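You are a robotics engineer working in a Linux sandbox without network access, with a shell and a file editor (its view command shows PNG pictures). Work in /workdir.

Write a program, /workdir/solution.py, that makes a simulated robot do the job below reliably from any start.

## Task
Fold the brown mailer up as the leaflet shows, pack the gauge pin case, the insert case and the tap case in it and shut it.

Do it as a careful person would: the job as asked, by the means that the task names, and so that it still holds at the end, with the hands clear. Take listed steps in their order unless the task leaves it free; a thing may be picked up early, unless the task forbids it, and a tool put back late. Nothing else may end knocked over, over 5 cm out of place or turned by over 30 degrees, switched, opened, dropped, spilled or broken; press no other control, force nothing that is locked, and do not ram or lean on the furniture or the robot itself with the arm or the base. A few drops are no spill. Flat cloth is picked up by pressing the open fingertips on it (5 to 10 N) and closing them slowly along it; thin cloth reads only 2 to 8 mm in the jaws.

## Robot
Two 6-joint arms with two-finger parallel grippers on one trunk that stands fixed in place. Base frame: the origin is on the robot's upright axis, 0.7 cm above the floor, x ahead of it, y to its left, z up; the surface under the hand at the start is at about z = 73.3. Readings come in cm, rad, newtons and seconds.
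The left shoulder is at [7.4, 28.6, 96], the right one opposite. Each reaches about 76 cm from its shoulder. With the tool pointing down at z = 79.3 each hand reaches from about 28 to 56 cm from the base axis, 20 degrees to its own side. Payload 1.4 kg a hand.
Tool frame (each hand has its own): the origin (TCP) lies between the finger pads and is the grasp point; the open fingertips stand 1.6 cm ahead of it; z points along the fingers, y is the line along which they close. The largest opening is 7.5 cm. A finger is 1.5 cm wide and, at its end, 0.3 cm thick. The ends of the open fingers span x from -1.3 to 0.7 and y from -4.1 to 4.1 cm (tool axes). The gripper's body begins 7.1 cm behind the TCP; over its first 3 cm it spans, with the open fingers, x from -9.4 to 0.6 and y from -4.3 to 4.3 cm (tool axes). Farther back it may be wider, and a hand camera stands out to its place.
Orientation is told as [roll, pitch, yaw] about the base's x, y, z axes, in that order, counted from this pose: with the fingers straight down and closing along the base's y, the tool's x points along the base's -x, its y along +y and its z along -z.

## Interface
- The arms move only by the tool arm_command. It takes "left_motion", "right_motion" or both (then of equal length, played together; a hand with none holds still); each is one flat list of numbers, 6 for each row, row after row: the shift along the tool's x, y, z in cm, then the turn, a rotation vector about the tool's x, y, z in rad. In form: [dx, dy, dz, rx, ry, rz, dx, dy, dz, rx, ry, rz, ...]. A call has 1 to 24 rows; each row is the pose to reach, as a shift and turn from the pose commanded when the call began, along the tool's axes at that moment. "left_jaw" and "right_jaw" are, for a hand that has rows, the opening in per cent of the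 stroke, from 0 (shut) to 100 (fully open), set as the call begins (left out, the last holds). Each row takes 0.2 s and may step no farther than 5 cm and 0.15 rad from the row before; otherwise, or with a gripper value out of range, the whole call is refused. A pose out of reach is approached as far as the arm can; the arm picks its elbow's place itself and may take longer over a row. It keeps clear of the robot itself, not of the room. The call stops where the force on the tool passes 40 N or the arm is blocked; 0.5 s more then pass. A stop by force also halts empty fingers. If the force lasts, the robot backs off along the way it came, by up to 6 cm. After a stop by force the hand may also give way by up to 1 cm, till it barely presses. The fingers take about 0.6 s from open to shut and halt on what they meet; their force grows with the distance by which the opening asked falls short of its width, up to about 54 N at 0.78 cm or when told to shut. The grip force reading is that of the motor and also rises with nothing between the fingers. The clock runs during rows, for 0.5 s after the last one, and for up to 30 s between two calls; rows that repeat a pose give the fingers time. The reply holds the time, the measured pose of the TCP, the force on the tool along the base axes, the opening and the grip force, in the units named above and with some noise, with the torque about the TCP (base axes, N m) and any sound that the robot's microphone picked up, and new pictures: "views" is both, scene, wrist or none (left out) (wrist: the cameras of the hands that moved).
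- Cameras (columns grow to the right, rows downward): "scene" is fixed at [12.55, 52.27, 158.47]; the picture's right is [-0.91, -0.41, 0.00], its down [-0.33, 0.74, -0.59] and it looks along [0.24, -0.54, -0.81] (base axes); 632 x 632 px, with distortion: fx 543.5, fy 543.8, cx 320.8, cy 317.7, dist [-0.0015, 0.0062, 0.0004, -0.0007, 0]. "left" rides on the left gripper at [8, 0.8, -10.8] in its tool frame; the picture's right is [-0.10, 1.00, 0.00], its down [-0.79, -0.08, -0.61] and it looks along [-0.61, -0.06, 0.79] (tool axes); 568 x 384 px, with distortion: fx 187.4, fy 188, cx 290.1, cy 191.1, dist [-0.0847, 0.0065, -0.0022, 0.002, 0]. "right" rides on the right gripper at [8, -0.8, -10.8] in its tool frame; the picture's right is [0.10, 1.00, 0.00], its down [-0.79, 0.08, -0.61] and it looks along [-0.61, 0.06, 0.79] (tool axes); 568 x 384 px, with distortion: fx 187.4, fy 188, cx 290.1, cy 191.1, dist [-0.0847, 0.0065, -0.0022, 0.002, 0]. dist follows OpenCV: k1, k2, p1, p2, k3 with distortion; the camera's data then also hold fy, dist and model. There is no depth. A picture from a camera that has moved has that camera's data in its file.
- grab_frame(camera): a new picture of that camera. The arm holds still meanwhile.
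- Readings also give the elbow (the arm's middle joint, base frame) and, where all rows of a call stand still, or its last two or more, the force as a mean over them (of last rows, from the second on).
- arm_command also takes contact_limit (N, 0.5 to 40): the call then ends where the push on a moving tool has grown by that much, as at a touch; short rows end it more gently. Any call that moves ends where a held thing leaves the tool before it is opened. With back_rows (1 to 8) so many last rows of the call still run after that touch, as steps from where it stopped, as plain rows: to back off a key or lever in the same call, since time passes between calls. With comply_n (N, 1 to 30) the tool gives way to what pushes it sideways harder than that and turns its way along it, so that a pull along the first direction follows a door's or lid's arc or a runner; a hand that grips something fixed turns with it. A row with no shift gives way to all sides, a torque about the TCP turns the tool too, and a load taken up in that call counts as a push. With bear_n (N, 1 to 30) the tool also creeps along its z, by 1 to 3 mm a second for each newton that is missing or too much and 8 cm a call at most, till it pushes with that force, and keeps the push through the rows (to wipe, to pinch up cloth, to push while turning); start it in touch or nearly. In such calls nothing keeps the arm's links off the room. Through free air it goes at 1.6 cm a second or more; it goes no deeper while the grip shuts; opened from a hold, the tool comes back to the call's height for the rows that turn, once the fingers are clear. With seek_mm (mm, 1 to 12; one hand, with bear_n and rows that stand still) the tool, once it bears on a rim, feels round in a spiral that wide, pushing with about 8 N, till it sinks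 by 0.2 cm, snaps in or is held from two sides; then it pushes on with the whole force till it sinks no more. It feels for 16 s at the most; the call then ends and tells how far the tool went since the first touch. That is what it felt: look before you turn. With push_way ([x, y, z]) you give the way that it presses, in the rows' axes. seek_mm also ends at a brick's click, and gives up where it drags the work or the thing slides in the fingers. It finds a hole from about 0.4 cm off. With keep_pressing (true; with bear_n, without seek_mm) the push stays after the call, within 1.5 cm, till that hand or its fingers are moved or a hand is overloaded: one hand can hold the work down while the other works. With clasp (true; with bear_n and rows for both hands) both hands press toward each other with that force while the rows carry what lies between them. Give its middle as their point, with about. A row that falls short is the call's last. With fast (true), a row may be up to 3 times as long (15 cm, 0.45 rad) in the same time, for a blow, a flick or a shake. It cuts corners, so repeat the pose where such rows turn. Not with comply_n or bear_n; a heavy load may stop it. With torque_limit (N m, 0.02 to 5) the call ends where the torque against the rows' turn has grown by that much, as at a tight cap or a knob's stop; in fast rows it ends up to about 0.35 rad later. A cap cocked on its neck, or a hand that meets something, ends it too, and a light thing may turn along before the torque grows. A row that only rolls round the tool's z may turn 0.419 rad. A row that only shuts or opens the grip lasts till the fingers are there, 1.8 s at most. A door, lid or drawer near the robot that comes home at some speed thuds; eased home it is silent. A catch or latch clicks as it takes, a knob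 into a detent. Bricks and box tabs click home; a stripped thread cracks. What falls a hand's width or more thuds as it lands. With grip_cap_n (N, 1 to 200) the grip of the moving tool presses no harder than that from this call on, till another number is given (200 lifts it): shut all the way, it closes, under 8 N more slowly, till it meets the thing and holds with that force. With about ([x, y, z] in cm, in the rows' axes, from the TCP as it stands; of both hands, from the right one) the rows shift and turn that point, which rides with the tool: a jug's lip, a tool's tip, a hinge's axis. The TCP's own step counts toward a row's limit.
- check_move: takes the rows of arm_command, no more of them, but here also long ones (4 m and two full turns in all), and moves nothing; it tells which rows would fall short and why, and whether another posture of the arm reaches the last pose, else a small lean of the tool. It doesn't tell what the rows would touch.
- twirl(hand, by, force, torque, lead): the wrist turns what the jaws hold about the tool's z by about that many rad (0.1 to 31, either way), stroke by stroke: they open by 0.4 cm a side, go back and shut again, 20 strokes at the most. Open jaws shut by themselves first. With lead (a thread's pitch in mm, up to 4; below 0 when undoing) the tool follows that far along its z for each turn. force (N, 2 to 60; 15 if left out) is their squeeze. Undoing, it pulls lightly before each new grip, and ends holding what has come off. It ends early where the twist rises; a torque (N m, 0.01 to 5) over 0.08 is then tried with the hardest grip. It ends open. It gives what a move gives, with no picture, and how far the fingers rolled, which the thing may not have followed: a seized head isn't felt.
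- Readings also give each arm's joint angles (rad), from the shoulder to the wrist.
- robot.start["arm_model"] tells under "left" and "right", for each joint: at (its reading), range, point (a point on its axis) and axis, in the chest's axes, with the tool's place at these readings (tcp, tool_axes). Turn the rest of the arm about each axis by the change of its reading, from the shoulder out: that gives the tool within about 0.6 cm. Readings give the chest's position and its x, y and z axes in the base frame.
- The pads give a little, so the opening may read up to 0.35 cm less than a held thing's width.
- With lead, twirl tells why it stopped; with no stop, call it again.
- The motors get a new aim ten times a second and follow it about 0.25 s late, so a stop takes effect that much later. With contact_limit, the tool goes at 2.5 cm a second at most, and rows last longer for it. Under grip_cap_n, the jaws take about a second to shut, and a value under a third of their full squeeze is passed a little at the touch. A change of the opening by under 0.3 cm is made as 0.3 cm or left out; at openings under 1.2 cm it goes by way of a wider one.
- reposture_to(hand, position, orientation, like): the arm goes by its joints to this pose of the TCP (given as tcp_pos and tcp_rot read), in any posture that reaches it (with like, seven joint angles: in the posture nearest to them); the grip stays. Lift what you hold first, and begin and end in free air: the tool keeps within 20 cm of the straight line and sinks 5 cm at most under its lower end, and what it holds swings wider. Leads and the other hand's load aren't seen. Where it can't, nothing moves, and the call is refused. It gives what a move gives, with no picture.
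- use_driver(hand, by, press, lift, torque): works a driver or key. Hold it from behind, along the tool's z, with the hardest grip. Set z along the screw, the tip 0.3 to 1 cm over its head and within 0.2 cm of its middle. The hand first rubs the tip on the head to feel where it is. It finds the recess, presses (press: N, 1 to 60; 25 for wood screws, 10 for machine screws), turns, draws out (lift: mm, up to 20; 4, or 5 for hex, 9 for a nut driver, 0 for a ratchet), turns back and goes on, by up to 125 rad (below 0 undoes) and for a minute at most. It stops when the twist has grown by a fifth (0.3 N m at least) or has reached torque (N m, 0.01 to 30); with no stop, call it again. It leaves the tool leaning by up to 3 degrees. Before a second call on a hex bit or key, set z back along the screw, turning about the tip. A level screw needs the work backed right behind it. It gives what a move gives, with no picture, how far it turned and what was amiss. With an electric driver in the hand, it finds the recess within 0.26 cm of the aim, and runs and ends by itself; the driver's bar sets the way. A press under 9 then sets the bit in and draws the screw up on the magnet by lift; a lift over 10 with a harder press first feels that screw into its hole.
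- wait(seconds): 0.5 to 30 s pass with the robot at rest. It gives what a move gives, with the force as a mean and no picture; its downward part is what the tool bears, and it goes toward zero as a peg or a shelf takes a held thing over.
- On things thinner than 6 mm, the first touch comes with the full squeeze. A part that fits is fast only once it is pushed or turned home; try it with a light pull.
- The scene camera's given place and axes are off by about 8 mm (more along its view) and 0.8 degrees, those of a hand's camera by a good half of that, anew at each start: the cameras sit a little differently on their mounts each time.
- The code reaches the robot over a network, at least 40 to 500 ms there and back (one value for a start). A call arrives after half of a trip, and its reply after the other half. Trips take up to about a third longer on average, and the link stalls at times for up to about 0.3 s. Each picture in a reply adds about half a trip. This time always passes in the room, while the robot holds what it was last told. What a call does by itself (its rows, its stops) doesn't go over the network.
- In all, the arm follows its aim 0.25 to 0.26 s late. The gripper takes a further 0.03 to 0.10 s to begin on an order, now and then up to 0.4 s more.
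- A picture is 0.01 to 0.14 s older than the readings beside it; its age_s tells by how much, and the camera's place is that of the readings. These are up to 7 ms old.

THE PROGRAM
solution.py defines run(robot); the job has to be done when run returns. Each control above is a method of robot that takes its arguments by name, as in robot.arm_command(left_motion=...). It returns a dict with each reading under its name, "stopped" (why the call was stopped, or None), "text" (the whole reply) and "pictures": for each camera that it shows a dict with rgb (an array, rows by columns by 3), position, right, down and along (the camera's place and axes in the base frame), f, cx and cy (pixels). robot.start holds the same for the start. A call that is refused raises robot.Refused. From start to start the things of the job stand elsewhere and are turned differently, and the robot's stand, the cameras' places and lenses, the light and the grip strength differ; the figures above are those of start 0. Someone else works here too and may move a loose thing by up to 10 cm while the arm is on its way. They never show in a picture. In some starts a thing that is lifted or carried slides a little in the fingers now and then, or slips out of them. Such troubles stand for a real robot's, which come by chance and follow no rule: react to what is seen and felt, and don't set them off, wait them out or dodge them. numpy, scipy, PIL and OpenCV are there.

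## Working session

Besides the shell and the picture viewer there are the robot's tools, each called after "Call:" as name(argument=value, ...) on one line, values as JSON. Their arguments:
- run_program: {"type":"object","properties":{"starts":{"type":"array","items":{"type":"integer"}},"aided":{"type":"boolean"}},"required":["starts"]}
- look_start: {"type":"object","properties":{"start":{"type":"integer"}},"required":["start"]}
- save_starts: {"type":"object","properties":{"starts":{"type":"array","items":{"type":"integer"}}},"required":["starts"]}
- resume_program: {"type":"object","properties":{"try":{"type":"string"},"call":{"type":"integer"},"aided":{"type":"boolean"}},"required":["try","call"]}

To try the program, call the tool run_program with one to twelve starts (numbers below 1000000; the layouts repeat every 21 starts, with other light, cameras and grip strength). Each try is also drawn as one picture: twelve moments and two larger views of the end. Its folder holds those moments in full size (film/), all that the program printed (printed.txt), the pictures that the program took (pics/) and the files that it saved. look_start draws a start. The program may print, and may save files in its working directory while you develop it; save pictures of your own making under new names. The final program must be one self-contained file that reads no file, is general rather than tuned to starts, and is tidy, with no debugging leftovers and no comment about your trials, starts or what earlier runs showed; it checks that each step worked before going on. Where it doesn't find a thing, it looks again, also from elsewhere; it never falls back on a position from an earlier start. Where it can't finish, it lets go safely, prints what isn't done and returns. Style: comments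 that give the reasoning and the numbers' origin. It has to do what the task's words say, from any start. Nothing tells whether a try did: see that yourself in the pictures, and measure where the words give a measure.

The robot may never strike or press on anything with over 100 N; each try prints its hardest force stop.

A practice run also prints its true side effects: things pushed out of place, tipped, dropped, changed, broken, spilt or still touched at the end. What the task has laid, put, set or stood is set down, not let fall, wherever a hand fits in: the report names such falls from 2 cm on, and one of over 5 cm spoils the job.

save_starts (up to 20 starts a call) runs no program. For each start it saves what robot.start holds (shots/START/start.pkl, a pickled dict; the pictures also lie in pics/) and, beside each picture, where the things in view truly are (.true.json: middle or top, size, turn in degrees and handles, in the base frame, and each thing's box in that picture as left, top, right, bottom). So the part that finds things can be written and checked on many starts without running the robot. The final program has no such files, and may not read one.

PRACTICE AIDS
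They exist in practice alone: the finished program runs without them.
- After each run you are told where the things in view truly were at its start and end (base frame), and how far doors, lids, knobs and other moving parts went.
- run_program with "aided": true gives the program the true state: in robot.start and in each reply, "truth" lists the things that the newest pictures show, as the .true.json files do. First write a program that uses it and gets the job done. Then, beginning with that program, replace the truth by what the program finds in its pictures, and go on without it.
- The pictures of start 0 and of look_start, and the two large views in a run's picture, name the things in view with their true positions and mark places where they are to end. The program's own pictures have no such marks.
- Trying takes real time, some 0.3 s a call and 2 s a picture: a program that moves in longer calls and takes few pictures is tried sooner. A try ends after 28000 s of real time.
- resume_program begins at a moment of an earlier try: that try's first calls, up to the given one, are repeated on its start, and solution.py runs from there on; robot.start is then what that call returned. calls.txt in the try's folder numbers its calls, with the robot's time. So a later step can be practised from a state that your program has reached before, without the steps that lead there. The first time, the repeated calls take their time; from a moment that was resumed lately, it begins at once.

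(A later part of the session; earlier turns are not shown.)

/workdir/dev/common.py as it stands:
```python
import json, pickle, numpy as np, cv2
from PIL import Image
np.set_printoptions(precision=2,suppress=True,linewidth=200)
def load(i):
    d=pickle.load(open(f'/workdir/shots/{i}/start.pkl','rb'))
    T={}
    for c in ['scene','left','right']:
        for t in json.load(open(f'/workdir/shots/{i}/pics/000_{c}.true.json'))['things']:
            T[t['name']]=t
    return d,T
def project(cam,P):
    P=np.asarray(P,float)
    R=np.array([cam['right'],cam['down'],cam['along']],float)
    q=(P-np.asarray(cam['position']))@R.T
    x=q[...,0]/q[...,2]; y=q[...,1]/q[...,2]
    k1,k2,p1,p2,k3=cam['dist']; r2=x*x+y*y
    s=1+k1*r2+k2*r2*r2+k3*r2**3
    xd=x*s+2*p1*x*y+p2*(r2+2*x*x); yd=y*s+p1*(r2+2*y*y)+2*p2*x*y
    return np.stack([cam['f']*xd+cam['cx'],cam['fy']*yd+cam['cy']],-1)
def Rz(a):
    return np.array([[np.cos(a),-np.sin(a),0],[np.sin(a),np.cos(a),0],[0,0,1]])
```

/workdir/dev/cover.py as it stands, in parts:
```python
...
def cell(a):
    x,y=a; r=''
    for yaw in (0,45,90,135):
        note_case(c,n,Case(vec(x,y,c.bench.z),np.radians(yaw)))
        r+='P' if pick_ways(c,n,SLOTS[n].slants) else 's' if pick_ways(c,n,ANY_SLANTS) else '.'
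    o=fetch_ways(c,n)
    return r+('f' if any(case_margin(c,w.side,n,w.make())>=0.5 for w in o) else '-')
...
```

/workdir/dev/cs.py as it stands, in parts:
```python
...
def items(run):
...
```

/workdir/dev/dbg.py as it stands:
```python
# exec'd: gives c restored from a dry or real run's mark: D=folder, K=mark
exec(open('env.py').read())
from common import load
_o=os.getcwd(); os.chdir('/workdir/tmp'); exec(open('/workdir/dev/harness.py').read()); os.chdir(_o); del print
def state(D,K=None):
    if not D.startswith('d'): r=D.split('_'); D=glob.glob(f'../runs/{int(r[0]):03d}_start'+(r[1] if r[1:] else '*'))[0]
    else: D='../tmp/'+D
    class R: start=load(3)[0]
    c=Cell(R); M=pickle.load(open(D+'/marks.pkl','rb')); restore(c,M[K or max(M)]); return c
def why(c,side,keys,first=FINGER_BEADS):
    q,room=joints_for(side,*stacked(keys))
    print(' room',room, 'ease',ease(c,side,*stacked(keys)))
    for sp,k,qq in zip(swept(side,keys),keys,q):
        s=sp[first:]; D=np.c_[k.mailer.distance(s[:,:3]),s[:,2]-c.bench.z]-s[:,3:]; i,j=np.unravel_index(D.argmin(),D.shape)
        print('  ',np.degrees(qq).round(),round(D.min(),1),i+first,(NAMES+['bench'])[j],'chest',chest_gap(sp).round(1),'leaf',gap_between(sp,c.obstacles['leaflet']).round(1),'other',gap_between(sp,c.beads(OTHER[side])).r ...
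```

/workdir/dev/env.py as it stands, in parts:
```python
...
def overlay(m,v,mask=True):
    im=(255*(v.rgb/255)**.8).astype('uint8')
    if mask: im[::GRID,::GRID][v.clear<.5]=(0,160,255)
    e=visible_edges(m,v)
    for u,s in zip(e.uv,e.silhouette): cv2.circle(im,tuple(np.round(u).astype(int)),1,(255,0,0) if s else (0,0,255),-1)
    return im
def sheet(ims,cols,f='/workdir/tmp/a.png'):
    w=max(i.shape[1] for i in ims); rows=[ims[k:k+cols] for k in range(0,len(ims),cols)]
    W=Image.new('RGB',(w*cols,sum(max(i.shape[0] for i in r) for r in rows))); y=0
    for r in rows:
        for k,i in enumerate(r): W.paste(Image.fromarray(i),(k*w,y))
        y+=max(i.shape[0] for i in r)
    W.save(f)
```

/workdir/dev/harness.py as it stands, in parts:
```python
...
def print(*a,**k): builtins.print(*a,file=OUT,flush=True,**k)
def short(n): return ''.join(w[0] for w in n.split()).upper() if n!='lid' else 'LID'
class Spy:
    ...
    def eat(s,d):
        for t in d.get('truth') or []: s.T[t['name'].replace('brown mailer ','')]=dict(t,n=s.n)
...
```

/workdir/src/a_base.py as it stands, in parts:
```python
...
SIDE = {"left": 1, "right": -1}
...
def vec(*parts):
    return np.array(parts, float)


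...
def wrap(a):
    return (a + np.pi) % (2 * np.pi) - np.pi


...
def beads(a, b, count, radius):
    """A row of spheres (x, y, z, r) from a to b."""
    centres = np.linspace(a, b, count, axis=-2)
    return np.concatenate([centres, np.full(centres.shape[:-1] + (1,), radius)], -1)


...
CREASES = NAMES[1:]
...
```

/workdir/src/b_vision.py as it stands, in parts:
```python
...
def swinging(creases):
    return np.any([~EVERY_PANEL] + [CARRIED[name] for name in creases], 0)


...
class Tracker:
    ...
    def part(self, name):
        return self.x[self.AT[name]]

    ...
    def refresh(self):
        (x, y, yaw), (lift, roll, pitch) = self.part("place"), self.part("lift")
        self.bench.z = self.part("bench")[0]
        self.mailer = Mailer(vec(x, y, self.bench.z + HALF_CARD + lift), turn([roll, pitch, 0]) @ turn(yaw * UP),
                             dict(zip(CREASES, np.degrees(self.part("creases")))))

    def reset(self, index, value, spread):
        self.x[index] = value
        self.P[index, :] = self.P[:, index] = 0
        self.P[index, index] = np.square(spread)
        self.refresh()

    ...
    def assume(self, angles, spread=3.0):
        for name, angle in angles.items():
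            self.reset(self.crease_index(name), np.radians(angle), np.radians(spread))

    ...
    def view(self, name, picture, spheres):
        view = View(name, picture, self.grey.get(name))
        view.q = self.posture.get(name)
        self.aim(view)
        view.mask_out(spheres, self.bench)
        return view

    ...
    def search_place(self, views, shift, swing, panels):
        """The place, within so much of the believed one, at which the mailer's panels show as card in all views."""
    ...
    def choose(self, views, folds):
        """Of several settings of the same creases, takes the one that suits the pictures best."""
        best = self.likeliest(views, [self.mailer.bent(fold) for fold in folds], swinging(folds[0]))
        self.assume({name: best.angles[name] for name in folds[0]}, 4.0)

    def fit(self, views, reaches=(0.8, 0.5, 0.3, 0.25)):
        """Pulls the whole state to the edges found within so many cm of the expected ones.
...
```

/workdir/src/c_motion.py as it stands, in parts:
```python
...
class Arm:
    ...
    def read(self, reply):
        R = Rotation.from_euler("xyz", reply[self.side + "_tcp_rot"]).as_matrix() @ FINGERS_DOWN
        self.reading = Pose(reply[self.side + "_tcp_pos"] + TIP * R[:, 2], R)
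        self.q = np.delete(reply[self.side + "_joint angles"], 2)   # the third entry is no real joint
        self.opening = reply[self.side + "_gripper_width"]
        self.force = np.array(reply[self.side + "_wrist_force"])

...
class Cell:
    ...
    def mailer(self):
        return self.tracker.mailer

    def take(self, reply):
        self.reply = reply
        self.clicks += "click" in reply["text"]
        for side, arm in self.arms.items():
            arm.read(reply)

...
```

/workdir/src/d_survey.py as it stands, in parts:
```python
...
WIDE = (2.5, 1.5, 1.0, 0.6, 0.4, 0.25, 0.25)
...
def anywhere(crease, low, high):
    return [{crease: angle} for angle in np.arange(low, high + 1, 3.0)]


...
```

```bash
cd /workdir; sed -n 1,200p runs/070_start227/out.txt | cut -c1-220 | awk '/MARK 255/{p=1} p' | head -40; grep -n -B12 "MARK 255" runs/070_start227/out.txt | cut -c1-220; cat dev/rp.py; cat dev/env.py
```

```text
== MARK 255 fold the left front ear t 463.7 cpu 37
  carry left {'lift': 0, 'slant': 75, 'along': -4, 'camera': -1} [ 44.     0.   -90.01] goal [ 44.     0.   -90.01]
    269 l carried at [  4.2 -10.    3.7] err [-0.2  0.3  0.4] [1. 0. 0.] F [-5. -5.  4.] T [ 3. -9. -7.] w 0.27
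  >> 275 carried 0.32 [45.1  0.3 73.4] -87 | 43.9 1.3 73.4 -88.0 0 FW=89/87 BW=83/78 RFE=-24/-14 RBE=-11/-10? RLW=-5/-7? LFE=88/92 LBE=-14/-13
  ear left {'wall': 'back', 'side': 'left', 'camera': 1, 'roll': 0, 'held': Grasp(panel='front wall', along=5.0, slant=60, camera=1)}
fold the left back ear: the right hand has missed the card
TROUBLE 13 ['carry_out', 'fold_ear', 'take_hold', 'pinch']
  >> 296 recovered 0.38 [46.7  2.6 73.3] -85 | 45.3 3.4 73.4 -86.0 0 FW=89/76? BW=82/78? RFE=-24/-14 RBE=-11/-10? RLW=-5/-7 LFE=88/91 LBE=-14/-13
  ear left {'wall': 'back', 'side': 'left', 'camera': 1, 'roll': 0, 'held': Grasp(panel='front wall', along=5.0, slant=60, camera=1)}
fold the left back ear: the right hand has missed the card
TROUBLE 13 ['carry_out', 'fold_ear', 'take_hold', 'pinch']
  >> 316 recovered 0.37 [46.6  2.6 73.3] -85 | 45.2 3.4 73.4 -86.0 0 FW=89/75? BW=82/78? RFE=-24/-14 RBE=-11/-10? RLW=-5/-7 LFE=88/91 LBE=-13/-13
  ear left {'wall': 'back', 'side': 'left', 'camera': 1, 'roll': 0, 'held': Grasp(panel='front wall', along=5.0, slant=45, camera=1)}
fold the left back ear: the right hand has missed the card
TROUBLE 13 ['carry_out', 'fold_ear', 'take_hold', 'pinch']
  >> 335 recovered 0.40 [46.5  2.7 73.3] -86 | 45.1 3.4 73.4 -87.0 0 FW=90/74? BW=82/78? RFE=-24/-14 RBE=-11/-10? RLW=-5/-7 LFE=88/91 LBE=-14/-13
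  ear left {'wall': 'back', 'side': 'left', 'camera': 1, 'roll': 0, 'held': Grasp(panel='front wall', along=5.0, slant=45, camera=1)}
fold the left back ear: the right hand has missed the card
TROUBLE 13 ['carry_out', 'fold_ear', 'take_hold', 'pinch']
  >> 357 recovered 0.36 [46.5  2.7 73.3] -86 | 45.0 3.5 73.4 -87.0 0 FW=90/74? BW=81/77? RFE=-24/-14 RBE=-10/-10? RLW=-4/-7 LFE=88/91 LBE=-10/-13
  ear left {'wall': 'back', 'side': 'left', 'camera': 1, 'roll': 0.15, 'held': Grasp(panel='front wall', along=5.0, slant=60, camera=1)}
fold the left back ear: the right hand has missed the card
TROUBLE 13 ['carry_out', 'fold_ear', 'take_hold', 'pinch']
  >> 374 recovered 0.40 [46.4  2.7 73.3] -86 | 45.0 3.5 73.4 -87.0 0 FW=90/74? BW=81/77? RFE=-24/-14 RBE=-10/-10? RLW=-4/-7 LFE=88/91 LBE=-13/-13
  ear left {'wall': 'back', 'side': 'left', 'camera': 1, 'roll': 0.15, 'held': Grasp(panel='front wall', along=5.0, slant=60, camera=1)}
fold the left back ear: the right hand has missed the card
TROUBLE 13 ['carry_out', 'fold_ear', 'take_hold', 'pinch']
  >> 394 recovered 0.40 [46.4  2.7 73.3] -86 | 45.0 3.5 73.4 -87.0 0 FW=90/74? BW=81/77? RFE=-23/-14 RBE=-10/-10? RLW=-4/-7 LFE=89/91 LBE=-11/-13
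  ear left {'wall': 'back', 'side': 'left', 'camera': 1, 'roll': 0.15, 'held': Grasp(panel='front wall', along=5.0, slant=45, camera=1)}
fold the left back ear: the right hand has missed the card
TROUBLE 13 ['carry_out', 'fold_ear', 'take_hold', 'pinch']
  >> 417 recovered 0.38 [46.2  2.7 73.3] -87 | 44.8 3.5 73.4 -88.0 0 FW=91/74 BW=81/77? RFE=-23/-14 RBE=-10/-10? RLW=-4/-7 LFE=89/91 LBE=-11/-13?
  ear left {'wall': 'back', 'side': 'left', 'camera': 1, 'roll': 0.15, 'held': Grasp(panel='front wall', along=5.0, slant=45, camera=1)}
fold the left back ear: the right hand has missed the card
TROUBLE 13 ['carry_out', 'fold_ear', 'take_hold', 'pinch']
GAVE UP fold the left back ear
== MARK 432 end t 715.3 cpu 63
57-  cs 186 gauge 0.75 [ 39.8 -13.3] 73 | [40.0, -12.1, 74.1] 75.0 0
58-    193 r gripped 16.8 at [19.7 28.7  0.3] err [-0.3  0.1 -0. ] [-0.  0. -1.] F [-2. -0.  2.] T [ -7. -11.   2.] w 4.37
59-    197 r low at [31.8 58.1  3.2] err [ 0.2 -0.1 -0.3] [-1. -0. -1.] F [0. 0. 2.] T [-8. -6.  7.] w 4.37
60-    199 r down at [31.8 58.1  0.4] err [ 0.2 -0.   0.1] [ 0. -0. -0.] F [ 0. -1.  3.] T [-8.  1. -3.] w 4.37
61-  cs 202 gauge 0.76 [ 40.  -45.2] 157 | [41.5, -43.8, 74.1] 158.0 0
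62-  carry left {'lift': 0, 'slant': 90, 'along': -4, 'camera': 1} [ 48.     8.   -90.01] goal [ 44.     8.   -90.01]
63-    212 l carried at [8.1 5.9 3.6] err [-0.3 -0.1  0.2] [-0.  1. -0.] F [-4.  3. -1.] T [-6.  6. -8.] w 0.27
64-  >> 218 carried 0.40 [48.7  7.9 73.4] -90 | 47.8 9.0 73.4 -89.0 0 FW=83/82 BW=87/83 RFE=-25/-14 RBE=-11/-10? RLW=-6/-7? LFE=-22/-15 LBE=-14/-13
65-  ear left {'wall': 'front', 'side': 'left', 'camera': 1, 'roll': 0, 'held': Grasp(panel='front wall', along=5.0, slant=60, camera=1)}
66-    246 l over at [-7. -5.  3.] err [-0.2  0.1 -0.1] [-0.  1.  0.] F [-2.  4. -4.] T [-5. 14. -2.] w 5.24
67-    248 l squeezed at [-6.9 -4.4  3.2] err [-0.1  0.   0.1] [-1.  0.  0.] F [-0. -4.  3.] T [2. 9. 3.] w 2.01
68-  >> 255 0.77 [49.   8.6 73.4] -89 | 48.2 9.4 73.4 -88.0 0 FW=88/91 BW=83/82? RFE=-25/-14 RBE=-11/-10 RLW=-5/-7 LFE=87/92 LBE=-14/-13
69:== MARK 255 fold the left front ear t 463.7 cpu 37
# exec'd: replay(run, mark) gives a cell whose robot returns the logged replies
exec(open('dbg.py').read())
def replay(D,K):
    c=state(D,K); r=D.split('_'); d=glob.glob(f'../runs/{int(r[0]):03d}_start'+r[1])[0]; L={e.get('n',0):e for e in pickle.load(open(d+'/log.pkl','rb'))}
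    class R:
        Refused=KeyError; start=L.get(K,L[0]); n=K
        def __getattr__(s,name):
            def f(**k):
                R.n+=1; e=L[R.n]; assert ('x' in e)==(name=='grab_frame'),(R.n,name)
                return dict(e,pictures={n:dict(p,rgb=cv2.imdecode(p['rgb'],1)[...,::-1].copy()) for n,p in e['pictures'].items()})
            return f
    c.robot=Spy(R()); c.robot.n=K; c.robot.cell=c; c.take(R.start); return c
import pickle,glob,sys,time,os
from PIL import Image
for f in sorted(glob.glob('/workdir/src/[a-y]_*.py')): exec(compile(open(f).read(),f,'exec'))
np.set_printoptions(precision=2,suppress=True,linewidth=200)
def rq(d,h): return np.delete(d[h+'_joint angles'],2)
def rpose(d,h):
    R=Rotation.from_euler('xyz',d[h+'_tcp_rot']).as_matrix()@np.diag([-1.,1,-1]); return Pose(d[h+'_tcp_pos']+TIP*R[:,2],R)
def mkviews(t,d):
    for h in SIDE: t.moved_to(h,rq(d,h))
    sp=np.vstack([arm_beads(h,rq(d,h)+t.offset(h),d[h+'_gripper_width']) for h in SIDE])
    return [t.view(n,p,sp) for n,p in d.get('pictures',{}).items()]
def overlay(m,v,mask=True):
    im=(255*(v.rgb/255)**.8).astype('uint8')
    if mask: im[::GRID,::GRID][v.clear<.5]=(0,160,255)
    e=visible_edges(m,v)
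    for u,s in zip(e.uv,e.silhouette): cv2.circle(im,tuple(np.round(u).astype(int)),1,(255,0,0) if s else (0,0,255),-1)
    return im
def sheet(ims,cols,f='/workdir/tmp/a.png'):
    w=max(i.shape[1] for i in ims); rows=[ims[k:k+cols] for k in range(0,len(ims),cols)]
    W=Image.new('RGB',(w*cols,sum(max(i.shape[0] for i in r) for r in rows))); y=0
    for r in rows:
        for k,i in enumerate(r): W.paste(Image.fromarray(i),(k*w,y))
        y+=max(i.shape[0] for i in r)
    W.save(f)
```

```bash
cd /workdir; ls runs | tail -60 | tr '\n' ' '; echo; for d in runs/06[3-8]_* runs/070_*; do [ -f $d/out.txt ] && grep -H '>> ' $d/out.txt | grep -E '>> [0-9]+ ([a-z]+ )?0\.[0-5][0-9] ' | cut -c6-200; done | sed 's/\/out.txt://' | grep -v 070_start227 | head -80; for d in runs/06[3-8]_* runs/070_*; do [ -f $d/out.txt ] && grep -E '>> [0-9]+ ([a-z]+ )?0\.[0-9][0-9] ' $d/out.txt; done | wc -l
```

```text
059_start19 059_start8 060_start19 061_start19 062_start104 062_start105 062_start107 062_start108 062_start109 062_start110 062_start112 062_start114 063_start105 063_start106 063_start107 063_start111 063_start112 063_start113 063_start114 063_start115 064_start113 064_start114 064_start116 064_start117 064_start118 064_start119 064_start120 064_start121 065_start122 065_start123 065_start124 065_start125 065_start126 065_start127 065_start128 065_start129 066_start124 066_start130 066_start145 067_start124 067_start130 067_start131 067_start132 068_start130 068_start133 068_start134 068_start145 069_start219 069_start220 069_start221 069_start222 069_start223 069_start224 069_start225 069_start226 069_start227 069_start228 070_start219 070_start223 070_start227 
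063_start107  >> 220 carried 0.56 [44.3  4.3 73.5] -90 | 44.2 4.0 73.4 -91.0 0 FW=82/82 BW=88/83 RFE=-21/-15 RBE=-10/-10 RLW=-9/-8 LFE=-13/-12 LBE=-13/-28?
063_start111  >> 254 carried 0.55 [44.3  8.7 74.4] -91 | 44.1 8.4 74.5 -91.0 0 FW=82/82 BW=88/83 RFE=-19/-15 RBE=-16/-16 RLW=-10/-10 LFE=-21/-13 LBE=-19/-19?
063_start113  >> 214 carried 0.44 [49.3  7.9 74.4] -92 | 49.9 8.7 74.2 -90.0 0 FW=83/82 BW=88/83 RFE=-25/-16 RBE=-10/-9? RLW=-5/-5? LFE=-25/-19 LBE=-13/-13
064_start113  >> 203 carried 0.48 [49.  14.  74.4] -92 | 49.8 14.8 74.2 -90.0 0 FW=83/82 BW=87/83 RFE=-25/-16 RBE=-11/-10? RLW=-7/-7? LFE=-26/-17 LBE=-13/-13
064_start121  >> 225 carried 0.34 [44.5 -4.2 73.8] -89 | 43.8 -5.3 73.6 -92.0 0 FW=83/82 BW=88/81 RFE=-23/-16 RBE=-13/-28? LFE=-24/-17 LBE=-12/-9 LLW=-7/-7
065_start122  >> 225 carried 0.54 [48.4  7.8 75.2] -91 | 47.7 9.1 75.0 -89.0 0 FW=83/82 BW=88/84 RFE=-23/-12 RBE=-11/-10? RLW=-7/-7? LFE=-22/-18 LBE=-14/-14
065_start124  >> 215 carried 0.53 [48.1 15.  74. ] -100 | 48.5 14.8 74.1 -101.0 0 FW=83/83 BW=88/79 RFE=-26/-16 RBE=-11/-10? RLW=-6/-4 LFE=-26/-21 LBE=-15/-13
065_start124  >> 273 carried 0.51 [44.2  0.2 74. ] -89 | 44.4 0.0 74.1 -90.0 0 FW=89/88 BW=79/74 RFE=-26/-16 RBE=-11/-10? RLW=-5/-4? LFE=97/96 LBE=-14/-13
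065_start126  >> 186 carried 0.34 [45.3 -4.4 73.5] -87 | 45.5 -3.3 73.5 -89.0 0 FW=84/82 BW=89/81 RFE=-21/-18 RBE=-13/-28? LFE=-22/-16 LBE=-11/-10 LLW=-12/-5
066_start124  >> 292 carried 0.40 [44.4  4.3 74.1] -89 | 44.5 4.3 74.1 -90.0 0 FW=89/88 BW=85/80 RFE=-22/-14 RBE=-10/-10? RLW=-6/-6? LFE=88/93 LBE=-14/-13
066_start145  >> 382 carried 0.56 [44.5  4.1 74.2] -90 | 44.7 4.0 74.0 -90.0 0 FW=88/88 BW=83/78 RFE=-23/-16 RBE=-10/-10? RLW=-5/-4? LFE=90/92 LBE=-14/-13
066_start145  >> 1316 carried 0.54 [ 48.1 -15.8  73.9] -147 | 48.0 -15.7 74.0 -150.0 0 FW=90/91 BW=89/90 LID=-3/-4 TF=66/67 RFE=93/90? RBE=85/90? ROW=89/90? RWT=86/87 RIW=94/93 RLW=90/92
067_start124  >> 264 carried 0.53 [44.3  3.9 74.1] -90 | 44.4 3.8 74.1 -91.0 0 FW=89/89 BW=85/79 RFE=-24/-15 RBE=-10/-10? RLW=-4/-4? LFE=84/89 LBE=-14/-13
067_start130  >> 696 carried 0.57 [43.4 -3.9 73.2] -130 | 43.0 -5.3 73.2 -132.0 0 FW=90/90 BW=89/90 RFE=90/90? RBE=89/90? ROW=88/90 RWT=86/88 RIW=94/91 RLW=-10/-11? LFE=86/90 LBE=88/90? 
067_start131  >> 198 carried 0.39 [44.6  0.2 74.9] -92 | 43.8 0.8 74.9 -90.0 0 FW=83/83 BW=87/83 RFE=-24/-16 RBE=-11/-10 RLW=-10/-6 LFE=-24/-14 LBE=-13/-13?
067_start132  >> 239 carried 0.34 [45.6  8.3 75. ] -84 | 43.7 8.5 75.1 -89.0 0 FW=83/83 BW=89/82 RFE=-19/-14 RBE=-10/-10 RLW=-7/-6 LFE=-20/-14 LBE=-12/-13?
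068_start130  >> 665 carried 0.18 [43.  -2.  73.2] -143 | 41.5 -1.1 73.2 -122.0 0 FW=90/90 BW=89/90 RFE=90/90? RBE=90/90? ROW=88/90 RWT=86/87 RIW=94/92 RLW=-11/-12? LFE=87/90 LBE=87/90? 
068_start133  >> 168 carried 0.45 [47.7  7.9 74.4] -93 | 47.8 8.5 74.3 -90.0 0 FW=81/82 BW=88/83 RFE=-22/-14 RBE=-17/-16? RLW=-12/-12? LFE=-22/-13 LBE=-20/-20
068_start133  >> 264 carried 0.54 [44.2  0.  74.4] -91 | 44.6 0.7 74.3 -89.0 0 FW=88/88 BW=83/80 RFE=-20/-14 RBE=-16/-16? RLW=-11/-12? LFE=86/88 LBE=-19/-20
068_start134  >> 232 carried 0.53 [49.   7.4 73.7] -92 | 49.8 8.1 73.7 -90.0 0 FW=82/80 BW=88/84 RFE=-26/-16 RBE=-11/-10? RLW=-7/-7? LFE=-27/-20 LBE=-14/-13
068_start134  >> 292 carried 0.53 [44.2  0.  73.8] -90 | 45.3 0.7 73.7 -89.0 0 FW=90/89 BW=82/78 RFE=-24/-16 RBE=-11/-10? RLW=-7/-7? LFE=85/87 LBE=-13/-13
068_start145  >> 298 carried 0.57 [43.8  8.4 74.2] -90 | 44.0 8.2 74.0 -90.0 0 FW=88/88 BW=86/80 RFE=-24/-14 RBE=-11/-10? RLW=-6/-5? LFE=78/91 LBE=-14/-13
070_start219  >> 222 carried 0.34 [43.4 -0.4 73.6] -87 | 41.6 -1.4 73.9 -92.0 0 FW=83/82 BW=88/81 RFE=-22/-16 RBE=-11/-10 RLW=-6/-6 LFE=-23/-18 LBE=-14/-28?
070_start219  >> 244 recovered 0.34 [43.1 -0.4 73.6] -88 | 41.4 -1.4 73.9 -93.0 0 FW=83/80? BW=88/81? RFE=-22/-16 RBE=-10/-10 RLW=-5/-6 LFE=-21/-18 LBE=-13/-28?
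070_start219  >> 261 recovered 0.46 [42.9  2.2 73.7] -94 | 42.1 1.2 73.9 -96.0 0 FW=83/79? BW=87/80? RFE=-22/-16 RBE=-10/-10? RLW=-5/-6 LFE=-20/-18 LBE=-13/-28?
070_start223  >> 199 carried 0.53 [44.2  4.  73.8] -91 | 44.7 4.7 73.8 -89.0 0 FW=81/81 BW=89/82 RFE=-16/-14 RBE=-17/-17 RLW=-12/-11 LFE=-17/-14 LBE=-17/-18?
070_start223  >> 279 0.52 [44.7  3.7 73.9] -95 | 44.5 4.3 73.8 -91.0 0 FW=90/90 BW=78/76? RFE=-15/-14 RBE=-17/-17 RLW=-12/-11? LFE=82/86 LBE=22/88
1059
```

```bash
cd /workdir/dev; cat > lk.py <<'E'
# exec'd: relook(run, n) gives a cell as it was before the look that ended with call n; its views() gives the logged pictures
exec(open('dbg.py').read())
import re
_L={}
def logof(D):
    if D not in _L:
        _L.clear(); r=D.split('_'); d=glob.glob(f'../runs/{int(r[0]):03d}_start'+r[1])[0]
        _L[D]=({e.get('n',0):e for e in pickle.load(open(d+'/log.pkl','rb'))},pickle.load(open(d+'/marks.pkl','rb')))
    return _L[D]
def relook(D,n):
    L,M=logof(D)
    while not ('x' in L[n] and 'scene' in L[n]['pictures']): n-=1
    c=state(D,max(k for k in M if k<n))
    first=L[n-2]; c.take(first); c.tracker.x=first['x'].copy(); c.tracker.P=first['P'].copy(); c.tracker.refresh()
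    for h,a in c.arms.items(): c.tracker.posture[h]=a.q
    pics={k:dict(p,rgb=cv2.imdecode(p['rgb'],1)[...,::-1].copy()) for m in (n-2,n-1,n) for k,p in L[m]['pictures'].items()}
    def views(*cams):
        sp=np.vstack([c.beads(s) for s in SIDE]); return [c.tracker.view(k,pics[k],sp) for k in cams or pics]
    c.views=views
    class R: start=L[0]; Refused=KeyError
    c.robot=Spy(R)
    for k in sorted(L):
        if k<=n: c.robot.n=k; c.robot.eat(L[k])
    return c
def poor(pattern,limit=0.6,low=0,tag=''):
    for d in sorted(sum((glob.glob('../runs/'+p) for p in pattern.split()),[])):
        if not os.path.exists(d+'/out.txt') or not os.path.exists(d+'/log.pkl'): continue
        for l in open(d+'/out.txt'):
            m=re.match(r'\s+>> (\d+) ([a-z]+ )?(0\.\d\d) ',l)
            if m and low<=float(m[3])<limit and tag in (m[2] or ''): yield f"{int(d[8:11])}_{d.split('start')[1]}",int(m[1]),(m[2] or '').strip(),float(m[3])
def brief(c):
    T=c.robot.T; m=T['brown mailer']; M=c.mailer
    return f"{c.match:.2f} d{(M.p-m['centre'])[:2].round(1)} {np.degrees(wrap(M.place[2]-np.radians(m['yaw']))):.0f} "+' '.join(f"{short(n)}={M.angles[n]:.0f}/{T[n]['now']:.0f}"+'?'*(T[n]['n']<c.robot.n-3) for n in CREASES if n in T and (abs(M.angles[n]-T[n]['now'])>=(3 if n in('front wall','back wall','lid') else 13)))
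E
cat > lk1.py <<'E'
exec(open('lk.py').read())
def look2(cell,*doubts,shift=0.4,V=0):
    tracker, views = cell.tracker, cell.views()
    steady = ~swinging(name for folds in doubts for name in folds[0])
    before, results = (tracker.x, tracker.P), []
    for k,(reach, swing) in enumerate(((shift, 0.1 * shift),(3,0.3), (13, 0.8))):
        tracker.x, tracker.P = before[0].copy(), before[1].copy()
        tracker.refresh()
        names=CREASES if V==1 else ("front wall","back wall","lid")
        if k: tracker.assume({n:cell.mailer.angles[n] for n in names},5)
        place = tracker.search_place(views, reach, swing, steady) if reach >= 1 else tracker.part("place")
        tracker.reset(tracker.AT["place"], place, min(reach, 2) * vec(1, 1, 0.08))
        more=[anywhere(n,cell.mailer.angles[n]-21,cell.mailer.angles[n]+9) for n in ("back wall","front wall")] if k and V==2 else []
        for folds in [*more,*doubts]:
            tracker.choose(views, folds)
        results.append((tracker.fit(views, WIDE[1 + (reach < 1):]), tracker.x, tracker.P))
        if results[-1][0] > 0.6:
            break
    cell.match, tracker.x, tracker.P = max(results, key=lambda result: result[0])
    tracker.refresh()
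    return [round(r[0],2) for r in results]
for i,(D,n,tag,m) in enumerate(poor('06[3-8]_* 070_*')):
    if i%2!=int(sys.argv[1]) or not tag: continue
    print(D,n,tag,m,flush=True)
    for V in (0,1,2):
        c=relook(D,n); r=look2(c,shift=3,V=V); print('    ',V,*r,'|',brief(c),flush=True)
E
(python3 lk1.py 0 > ../tmp/lk0.txt 2>&1 & python3 lk1.py 1 > ../tmp/lk1.txt 2>&1; wait); cat ../tmp/lk0.txt ../tmp/lk1.txt | cut -c1-150
```

```text
63_107 220 carried 0.56
     0 0.43 0.89 | 0.89 d[0.  0.3] 1 LBE=-13/-28?
     1 0.43 0.92 | 0.92 d[-0.   0.3] 1 LBE=-14/-28?
     2 0.43 0.88 | 0.88 d[0.  0.3] 1 LBE=-13/-28?
63_113 214 carried 0.44
     0 0.44 0.87 | 0.87 d[-1.2 -0.7] -0 
     1 0.44 0.92 | 0.92 d[-1.2 -0.8] -0 
     2 0.44 0.87 | 0.87 d[-1.2 -0.7] -0 
64_121 225 carried 0.34
     0 0.31 0.82 | 0.82 d[0.3 1.3] 2 RBE=-13/-28?
     1 0.31 0.91 | 0.91 d[0.3 1.2] 2 RBE=-13/-28?
     2 0.31 0.81 | 0.81 d[0.3 1.3] 2 RBE=-13/-28?
65_124 215 carried 0.53
     0 0.53 0.86 | 0.86 d[-0.4  0.2] 1 
     1 0.53 0.91 | 0.91 d[-0.4  0.2] 1 
     2 0.53 0.86 | 0.86 d[-0.4  0.2] 1 
65_126 186 carried 0.34
     0 0.32 0.86 | 0.86 d[-1.1 -1. ] -1 RBE=-13/-28?
     1 0.32 0.92 | 0.92 d[-1.2 -1. ] -1 RBE=-12/-28?
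     2 0.32 0.85 | 0.85 d[-1.1 -1. ] -1 RBE=-13/-28?
66_145 382 carried 0.56
     0 0.53 0.85 | 0.85 d[-0.2  0.2] 0 
     1 0.53 0.89 | 0.89 d[-0.2  0.2] 0 
     2 0.53 0.85 | 0.85 d[-0.2  0.2] 0 
67_124 264 carried 0.53
     0 0.47 0.88 | 0.88 d[-0.2  0.1] 1 
     1 0.47 0.92 | 0.92 d[-0.2  0.2] 1 
     2 0.47 0.88 | 0.88 d[-0.2  0.1] 1 
67_131 198 carried 0.39
     0 0.38 0.81 | 0.81 d[ 0.3 -0.7] -1 
     1 0.38 0.91 | 0.91 d[ 0.3 -0.7] -1 
     2 0.38 0.81 | 0.81 d[ 0.3 -0.7] -1 
68_130 665 carried 0.18
     0 0.18 0.17 0.16 | 0.18 d[ 1.5 -0.9] -21 
     1 0.18 0.23 0.22 | 0.23 d[ 1.6 -0.9] -20 FW=87/90
     2 0.18 0.2 0.19 | 0.20 d[ 1.4 -0.8] -16 FW=83/90 BW=98/90
68_133 264 carried 0.54
     0 0.52 0.9 | 0.90 d[-0.6 -0.5] -1 
     1 0.52 0.95 | 0.95 d[-0.7 -0.5] -1 
     2 0.52 0.9 | 0.90 d[-0.6 -0.5] -1 
68_134 292 carried 0.53
     0 0.53 0.85 | 0.85 d[-1.1 -0.6] -1 
     1 0.53 0.88 | 0.88 d[-1.1 -0.6] -1 
     2 0.53 0.7 | 0.70 d[-1.  -0.6] -1 
70_219 222 carried 0.34
     0 0.34 0.5 0.49 | 0.50 d[1.4 0.9] 4 LBE=-13/-28?
     1 0.34 0.56 0.59 | 0.59 d[1.2 0.9] 3 FW=76/82 LBE=-13/-28?
     2 0.34 0.48 0.59 | 0.59 d[1. 1.] 3 FW=77/82 LBE=-13/-28?
70_219 261 recovered 0.46
     0 0.37 0.68 | 0.68 d[0.6 1. ] 1 LBE=-13/-28?
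     1 0.37 0.8 | 0.80 d[0.5 1. ] 1 LBE=-14/-28?
     2 0.37 0.85 | 0.85 d[0.6 1. ] 1 LBE=-13/-28?
70_227 275 carried 0.32
     0 0.31 0.86 | 0.86 d[ 0.5 -0.9] -1 
     1 0.31 0.91 | 0.91 d[ 0.5 -0.9] -1 
     2 0.31 0.86 | 0.86 d[ 0.5 -0.9] -1 
70_227 316 recovered 0.37
     0 0.36 0.76 | 0.76 d[ 0.7 -0.8] -2 FW=100/75?
     1 0.36 0.76 | 0.76 d[ 0.7 -0.8] -2 FW=99/75?
     2 0.36 0.76 | 0.76 d[ 0.6 -0.8] -2 
70_227 357 recovered 0.36
     0 0.36 0.77 | 0.77 d[ 0.7 -0.8] -1 FW=101/74?
     1 0.36 0.76 | 0.76 d[ 0.7 -0.8] -1 FW=101/74?
     2 0.36 0.72 | 0.72 d[ 0.8 -0.8] -1 
70_227 394 recovered 0.4
     0 0.43 0.73 | 0.73 d[ 0.8 -0.9] -1 FW=100/74?
     1 0.43 0.73 | 0.73 d[ 0.8 -0.8] -1 FW=100/74?
     2 0.43 0.72 | 0.72 d[ 0.8 -0.8] -1 FW=71/74?
63_111 254 carried 0.55
     0 0.53 0.25 0.24 | 0.53 d[0.2 0.3] -0 BW=88/83
     1 0.53 0.3 0.29 | 0.53 d[0.2 0.3] -0 BW=88/83
     2 0.53 0.29 0.23 | 0.53 d[0.2 0.3] -0 BW=88/83
64_113 203 carried 0.48
     0 0.49 0.87 | 0.87 d[-1.2 -0.7] -0 
     1 0.49 0.92 | 0.92 d[-1.2 -0.7] -0 
     2 0.49 0.86 | 0.86 d[-1.2 -0.7] -0 
65_122 225 carried 0.54
     0 0.54 0.83 | 0.83 d[ 0.5 -1.2] -2 
     1 0.54 0.87 | 0.87 d[ 0.5 -1.2] -2 
     2 0.54 0.83 | 0.83 d[ 0.6 -1.2] -2 
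65_124 273 carried 0.51
     0 0.44 0.88 | 0.88 d[-0.3  0.2] 1 
     1 0.44 0.92 | 0.92 d[-0.3  0.3] 1 
     2 0.44 0.88 | 0.88 d[-0.3  0.2] 1 
66_124 292 carried 0.4
     0 0.4 0.68 | 0.68 d[-0.2  0. ] 1 
     1 0.4 0.75 | 0.75 d[-0.3  0.1] 1 
     2 0.4 0.68 | 0.68 d[-0.2  0. ] 1 
66_145 1316 carried 0.54
     0 0.53 0.49 0.49 | 0.53 d[ 0.2 -0.2] 3 
     1 0.53 0.51 0.52 | 0.53 d[ 0.2 -0.2] 3 
     2 0.53 0.53 0.71 | 0.71 d[-0.   0.2] 1 
67_130 696 carried 0.57
     0 0.56 0.66 | 0.66 d[0.3 1.6] 2 
     1 0.56 0.65 | 0.65 d[0.3 1.6] 2 
     2 0.56 0.66 | 0.66 d[0.3 1.6] 2 
67_132 239 carried 0.34
     0 0.33 0.37 0.37 | 0.37 d[1.6 0. ] 3 FW=79/83 BW=87/82
     1 0.33 0.42 0.44 | 0.44 d[1. 0.] 2 FW=77/83 BW=87/82
     2 0.33 0.33 0.34 | 0.34 d[ 1.6 -0. ] 4 FW=66/83 BW=88/82
68_133 168 carried 0.45
     0 0.45 0.88 | 0.88 d[-0.6 -0.6] -1 
     1 0.45 0.91 | 0.91 d[-0.6 -0.6] -1 
     2 0.45 0.88 | 0.88 d[-0.6 -0.6] -1 
68_134 232 carried 0.53
     0 0.52 0.86 | 0.86 d[-1.  -0.6] -1 
     1 0.52 0.93 | 0.93 d[-1.  -0.6] -1 
     2 0.52 0.86 | 0.86 d[-1.  -0.6] -1 
68_145 298 carried 0.57
     0 0.5 0.86 | 0.86 d[-0.2  0.2] 0 
     1 0.5 0.89 | 0.89 d[-0.2  0.3] 0 
     2 0.5 0.86 | 0.86 d[-0.2  0.2] 0 
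70_219 244 recovered 0.34
     0 0.33 0.56 0.49 | 0.56 d[0.9 1. ] 2 LBE=-13/-28?
     1 0.33 0.63 | 0.63 d[0.8 1.1] 2 LBE=-13/-28?
     2 0.33 0.59 0.59 | 0.59 d[0.9 1. ] 2 FW=77/80? LBE=-13/-28?
70_223 199 carried 0.53
     0 0.28 0.88 | 0.88 d[-0.6 -0.8] -2 
     1 0.28 0.9 | 0.90 d[-0.7 -0.8] -2 
     2 0.28 0.88 | 0.88 d[-0.6 -0.8] -2 
70_227 218 carried 0.4
     0 0.39 0.85 | 0.85 d[ 0.6 -0.9] -1 
     1 0.39 0.9 | 0.90 d[ 0.6 -0.9] -1 
     2 0.39 0.85 | 0.85 d[ 0.6 -0.9] -1 
70_227 296 recovered 0.38
     0 0.39 0.78 | 0.78 d[ 0.6 -0.8] -1 FW=101/76?
     1 0.39 0.8 | 0.80 d[ 0.6 -0.8] -1 FW=100/76?
     2 0.39 0.77 | 0.77 d[ 0.6 -0.8] -1 
70_227 335 recovered 0.4
     0 0.39 0.78 | 0.78 d[ 0.7 -0.8] -1 FW=101/74?
     1 0.39 0.79 | 0.79 d[ 0.7 -0.7] -1 FW=101/74?
     2 0.39 0.75 | 0.75 d[ 0.7 -0.8] -1 
70_227 374 recovered 0.4
     0 0.41 0.74 | 0.74 d[ 0.8 -0.9] -1 FW=100/74?
     1 0.41 0.76 | 0.76 d[ 0.8 -0.8] -1 FW=100/74?
     2 0.41 0.72 | 0.72 d[ 0.8 -0.8] -1 FW=71/74?
70_227 417 recovered 0.38
     0 0.39 0.73 | 0.73 d[ 0.9 -0.8] -1 FW=99/74
     1 0.39 0.75 | 0.75 d[ 0.8 -0.8] -1 FW=99/74
     2 0.39 0.7 | 0.70 d[ 0.9 -0.8] -1 FW=70/74
```

```bash
cd /workdir/dev; cat > lk2.py <<'E'
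exec(open('lk1.py').read().split('for i,(D')[0])
ims=[]
for D,n in (('68_130',665),('67_132',239),('63_111',254)):
    c=relook(D,n); print('before',brief(c)); r=look2(c,shift=3,V=1); print(r,brief(c)); ims+=[overlay(c.mailer,v) for v in c.views()]
sheet([im[:400] if im.shape[0]<500 else im[120:520] for im in ims],3)
E
python3 lk2.py; grep -B6 -A12 '>> 665' ../runs/068_start130/out.txt | cut -c1-200
```

```text
before 0.69 d[0.5 1.1] 2 
[np.float64(0.18), np.float64(0.23), np.float64(0.22)] 0.23 d[ 1.6 -0.9] -20 FW=87/90
before 0.88 d[ 0.3 -0.5] -1 BW=89/82
[np.float64(0.33), np.float64(0.42), np.float64(0.44)] 0.44 d[1. 0.] 2 FW=77/83 BW=87/82
before 0.89 d[-0.1 -0.4] 1 BW=89/83
[np.float64(0.53), np.float64(0.3), np.float64(0.29)] 0.53 d[0.2 0.3] -0 BW=88/83
    636 l down at [-3.7  2.2  1.5] err [-0.  -0.2  0.5] [-0.  0. -0.] F [-0. -1.  4.] T [-8. 14.  6.] w 3.97
  inspect right {'height': 25, 'roll': 0}
  in 646  gau [5.9 0.6] 91 ([6.  0.5] 91) ins [-3.3  2.2] 1 ([-3.   2.1] 2) tap [ 39.7 -22.6] 86
== MARK 646 pack the insert case t 1112.4 cpu 47
  carry right {'lift': 1.5, 'slant': 75, 'along': -4, 'camera': 1} [  42.      0.   -120.01] goal [  42.      0.   -120.01]
    659 r carried at [-6.   0.8  3.4] err [ 0.  -0.3  0. ] [-0.  0. -0.] F [-1.  1.  3.] T [-18. -10.   1.] w 0.26
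  >> 665 carried 0.18 [43.  -2.  73.2] -143 | 41.5 -1.1 73.2 -122.0 0 FW=90/90 BW=89/90 RFE=90/90? RBE=90/90? ROW=88/90 RWT=86/87 RIW=94/92 RLW=-11/-12? LFE=87/90 LBE=87/90? LOW=89/90 LWT=86/86 LIW=94
  carry right {'lift': 1.5, 'slant': 75, 'along': -4, 'camera': 1} [  44.      0.   -130.01] goal [  44.      0.   -130.01]
pack the tap case: the mailer is not where it was
TROUBLE 20 ['carry_out', 'pack', 'pack', 'put_in', 'arrange', 'carry', 'approach']
  >> 680 recovered 0.79 [41.7  0.3 73.2] -120 | 41.5 -1.1 73.2 -122.0 0 FW=90/90? BW=89/90 RFE=90/90? RBE=90/90? ROW=88/90 RWT=86/87 RIW=94/92 RLW=-11/-12 LFE=87/90 LBE=87/90? LOW=89/90 LWT=86/86 LIW=
  pack {'name': 'tap case', 'slant': 10, 'side': 'right', 'yaw': 0}
  pick tap case right {'slant': 10, 'flip': 3.141592653589793, 'tilt': 0, 'room': 2.6}
  cs 683 tap c 0.74 [ 31.6 -44.8] 15 | [30.1, -45.7, 73.9] 13.0 0
    690 r gripped 16.1 at [44.2 13.8  0.2] err [ 0.1 -0.1 -0.1] [ 0. -0. -0.] F [-1.  1.  2.] T [ 1. 14. -5.] w 2.56
    707 r low at [-1.6 -2.4  1.2] err [ 0.5 -0.1 -0.5] [-0. -1. -0.] F [-9.  3. -2.] T [ 1. -4. -4.] w 2.56
    710 r down at [-1.9 -2.1  1. ] err [0.2 0.2 0.3] [ 1. -0. -0.] F [-1.  0.  3.] T [-6. -9.  3.] w 2.56
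  inspect left {'height': 25, 'roll': 0}
  in 719  gau [5.9 0.5] 90 ([6.  0.6] 93) ins [-3.3  2.2] 0 ([-3.1  2.2] -0) tap [-2.  -2.4] 0 ([-1.8 -2.4] -1)
```

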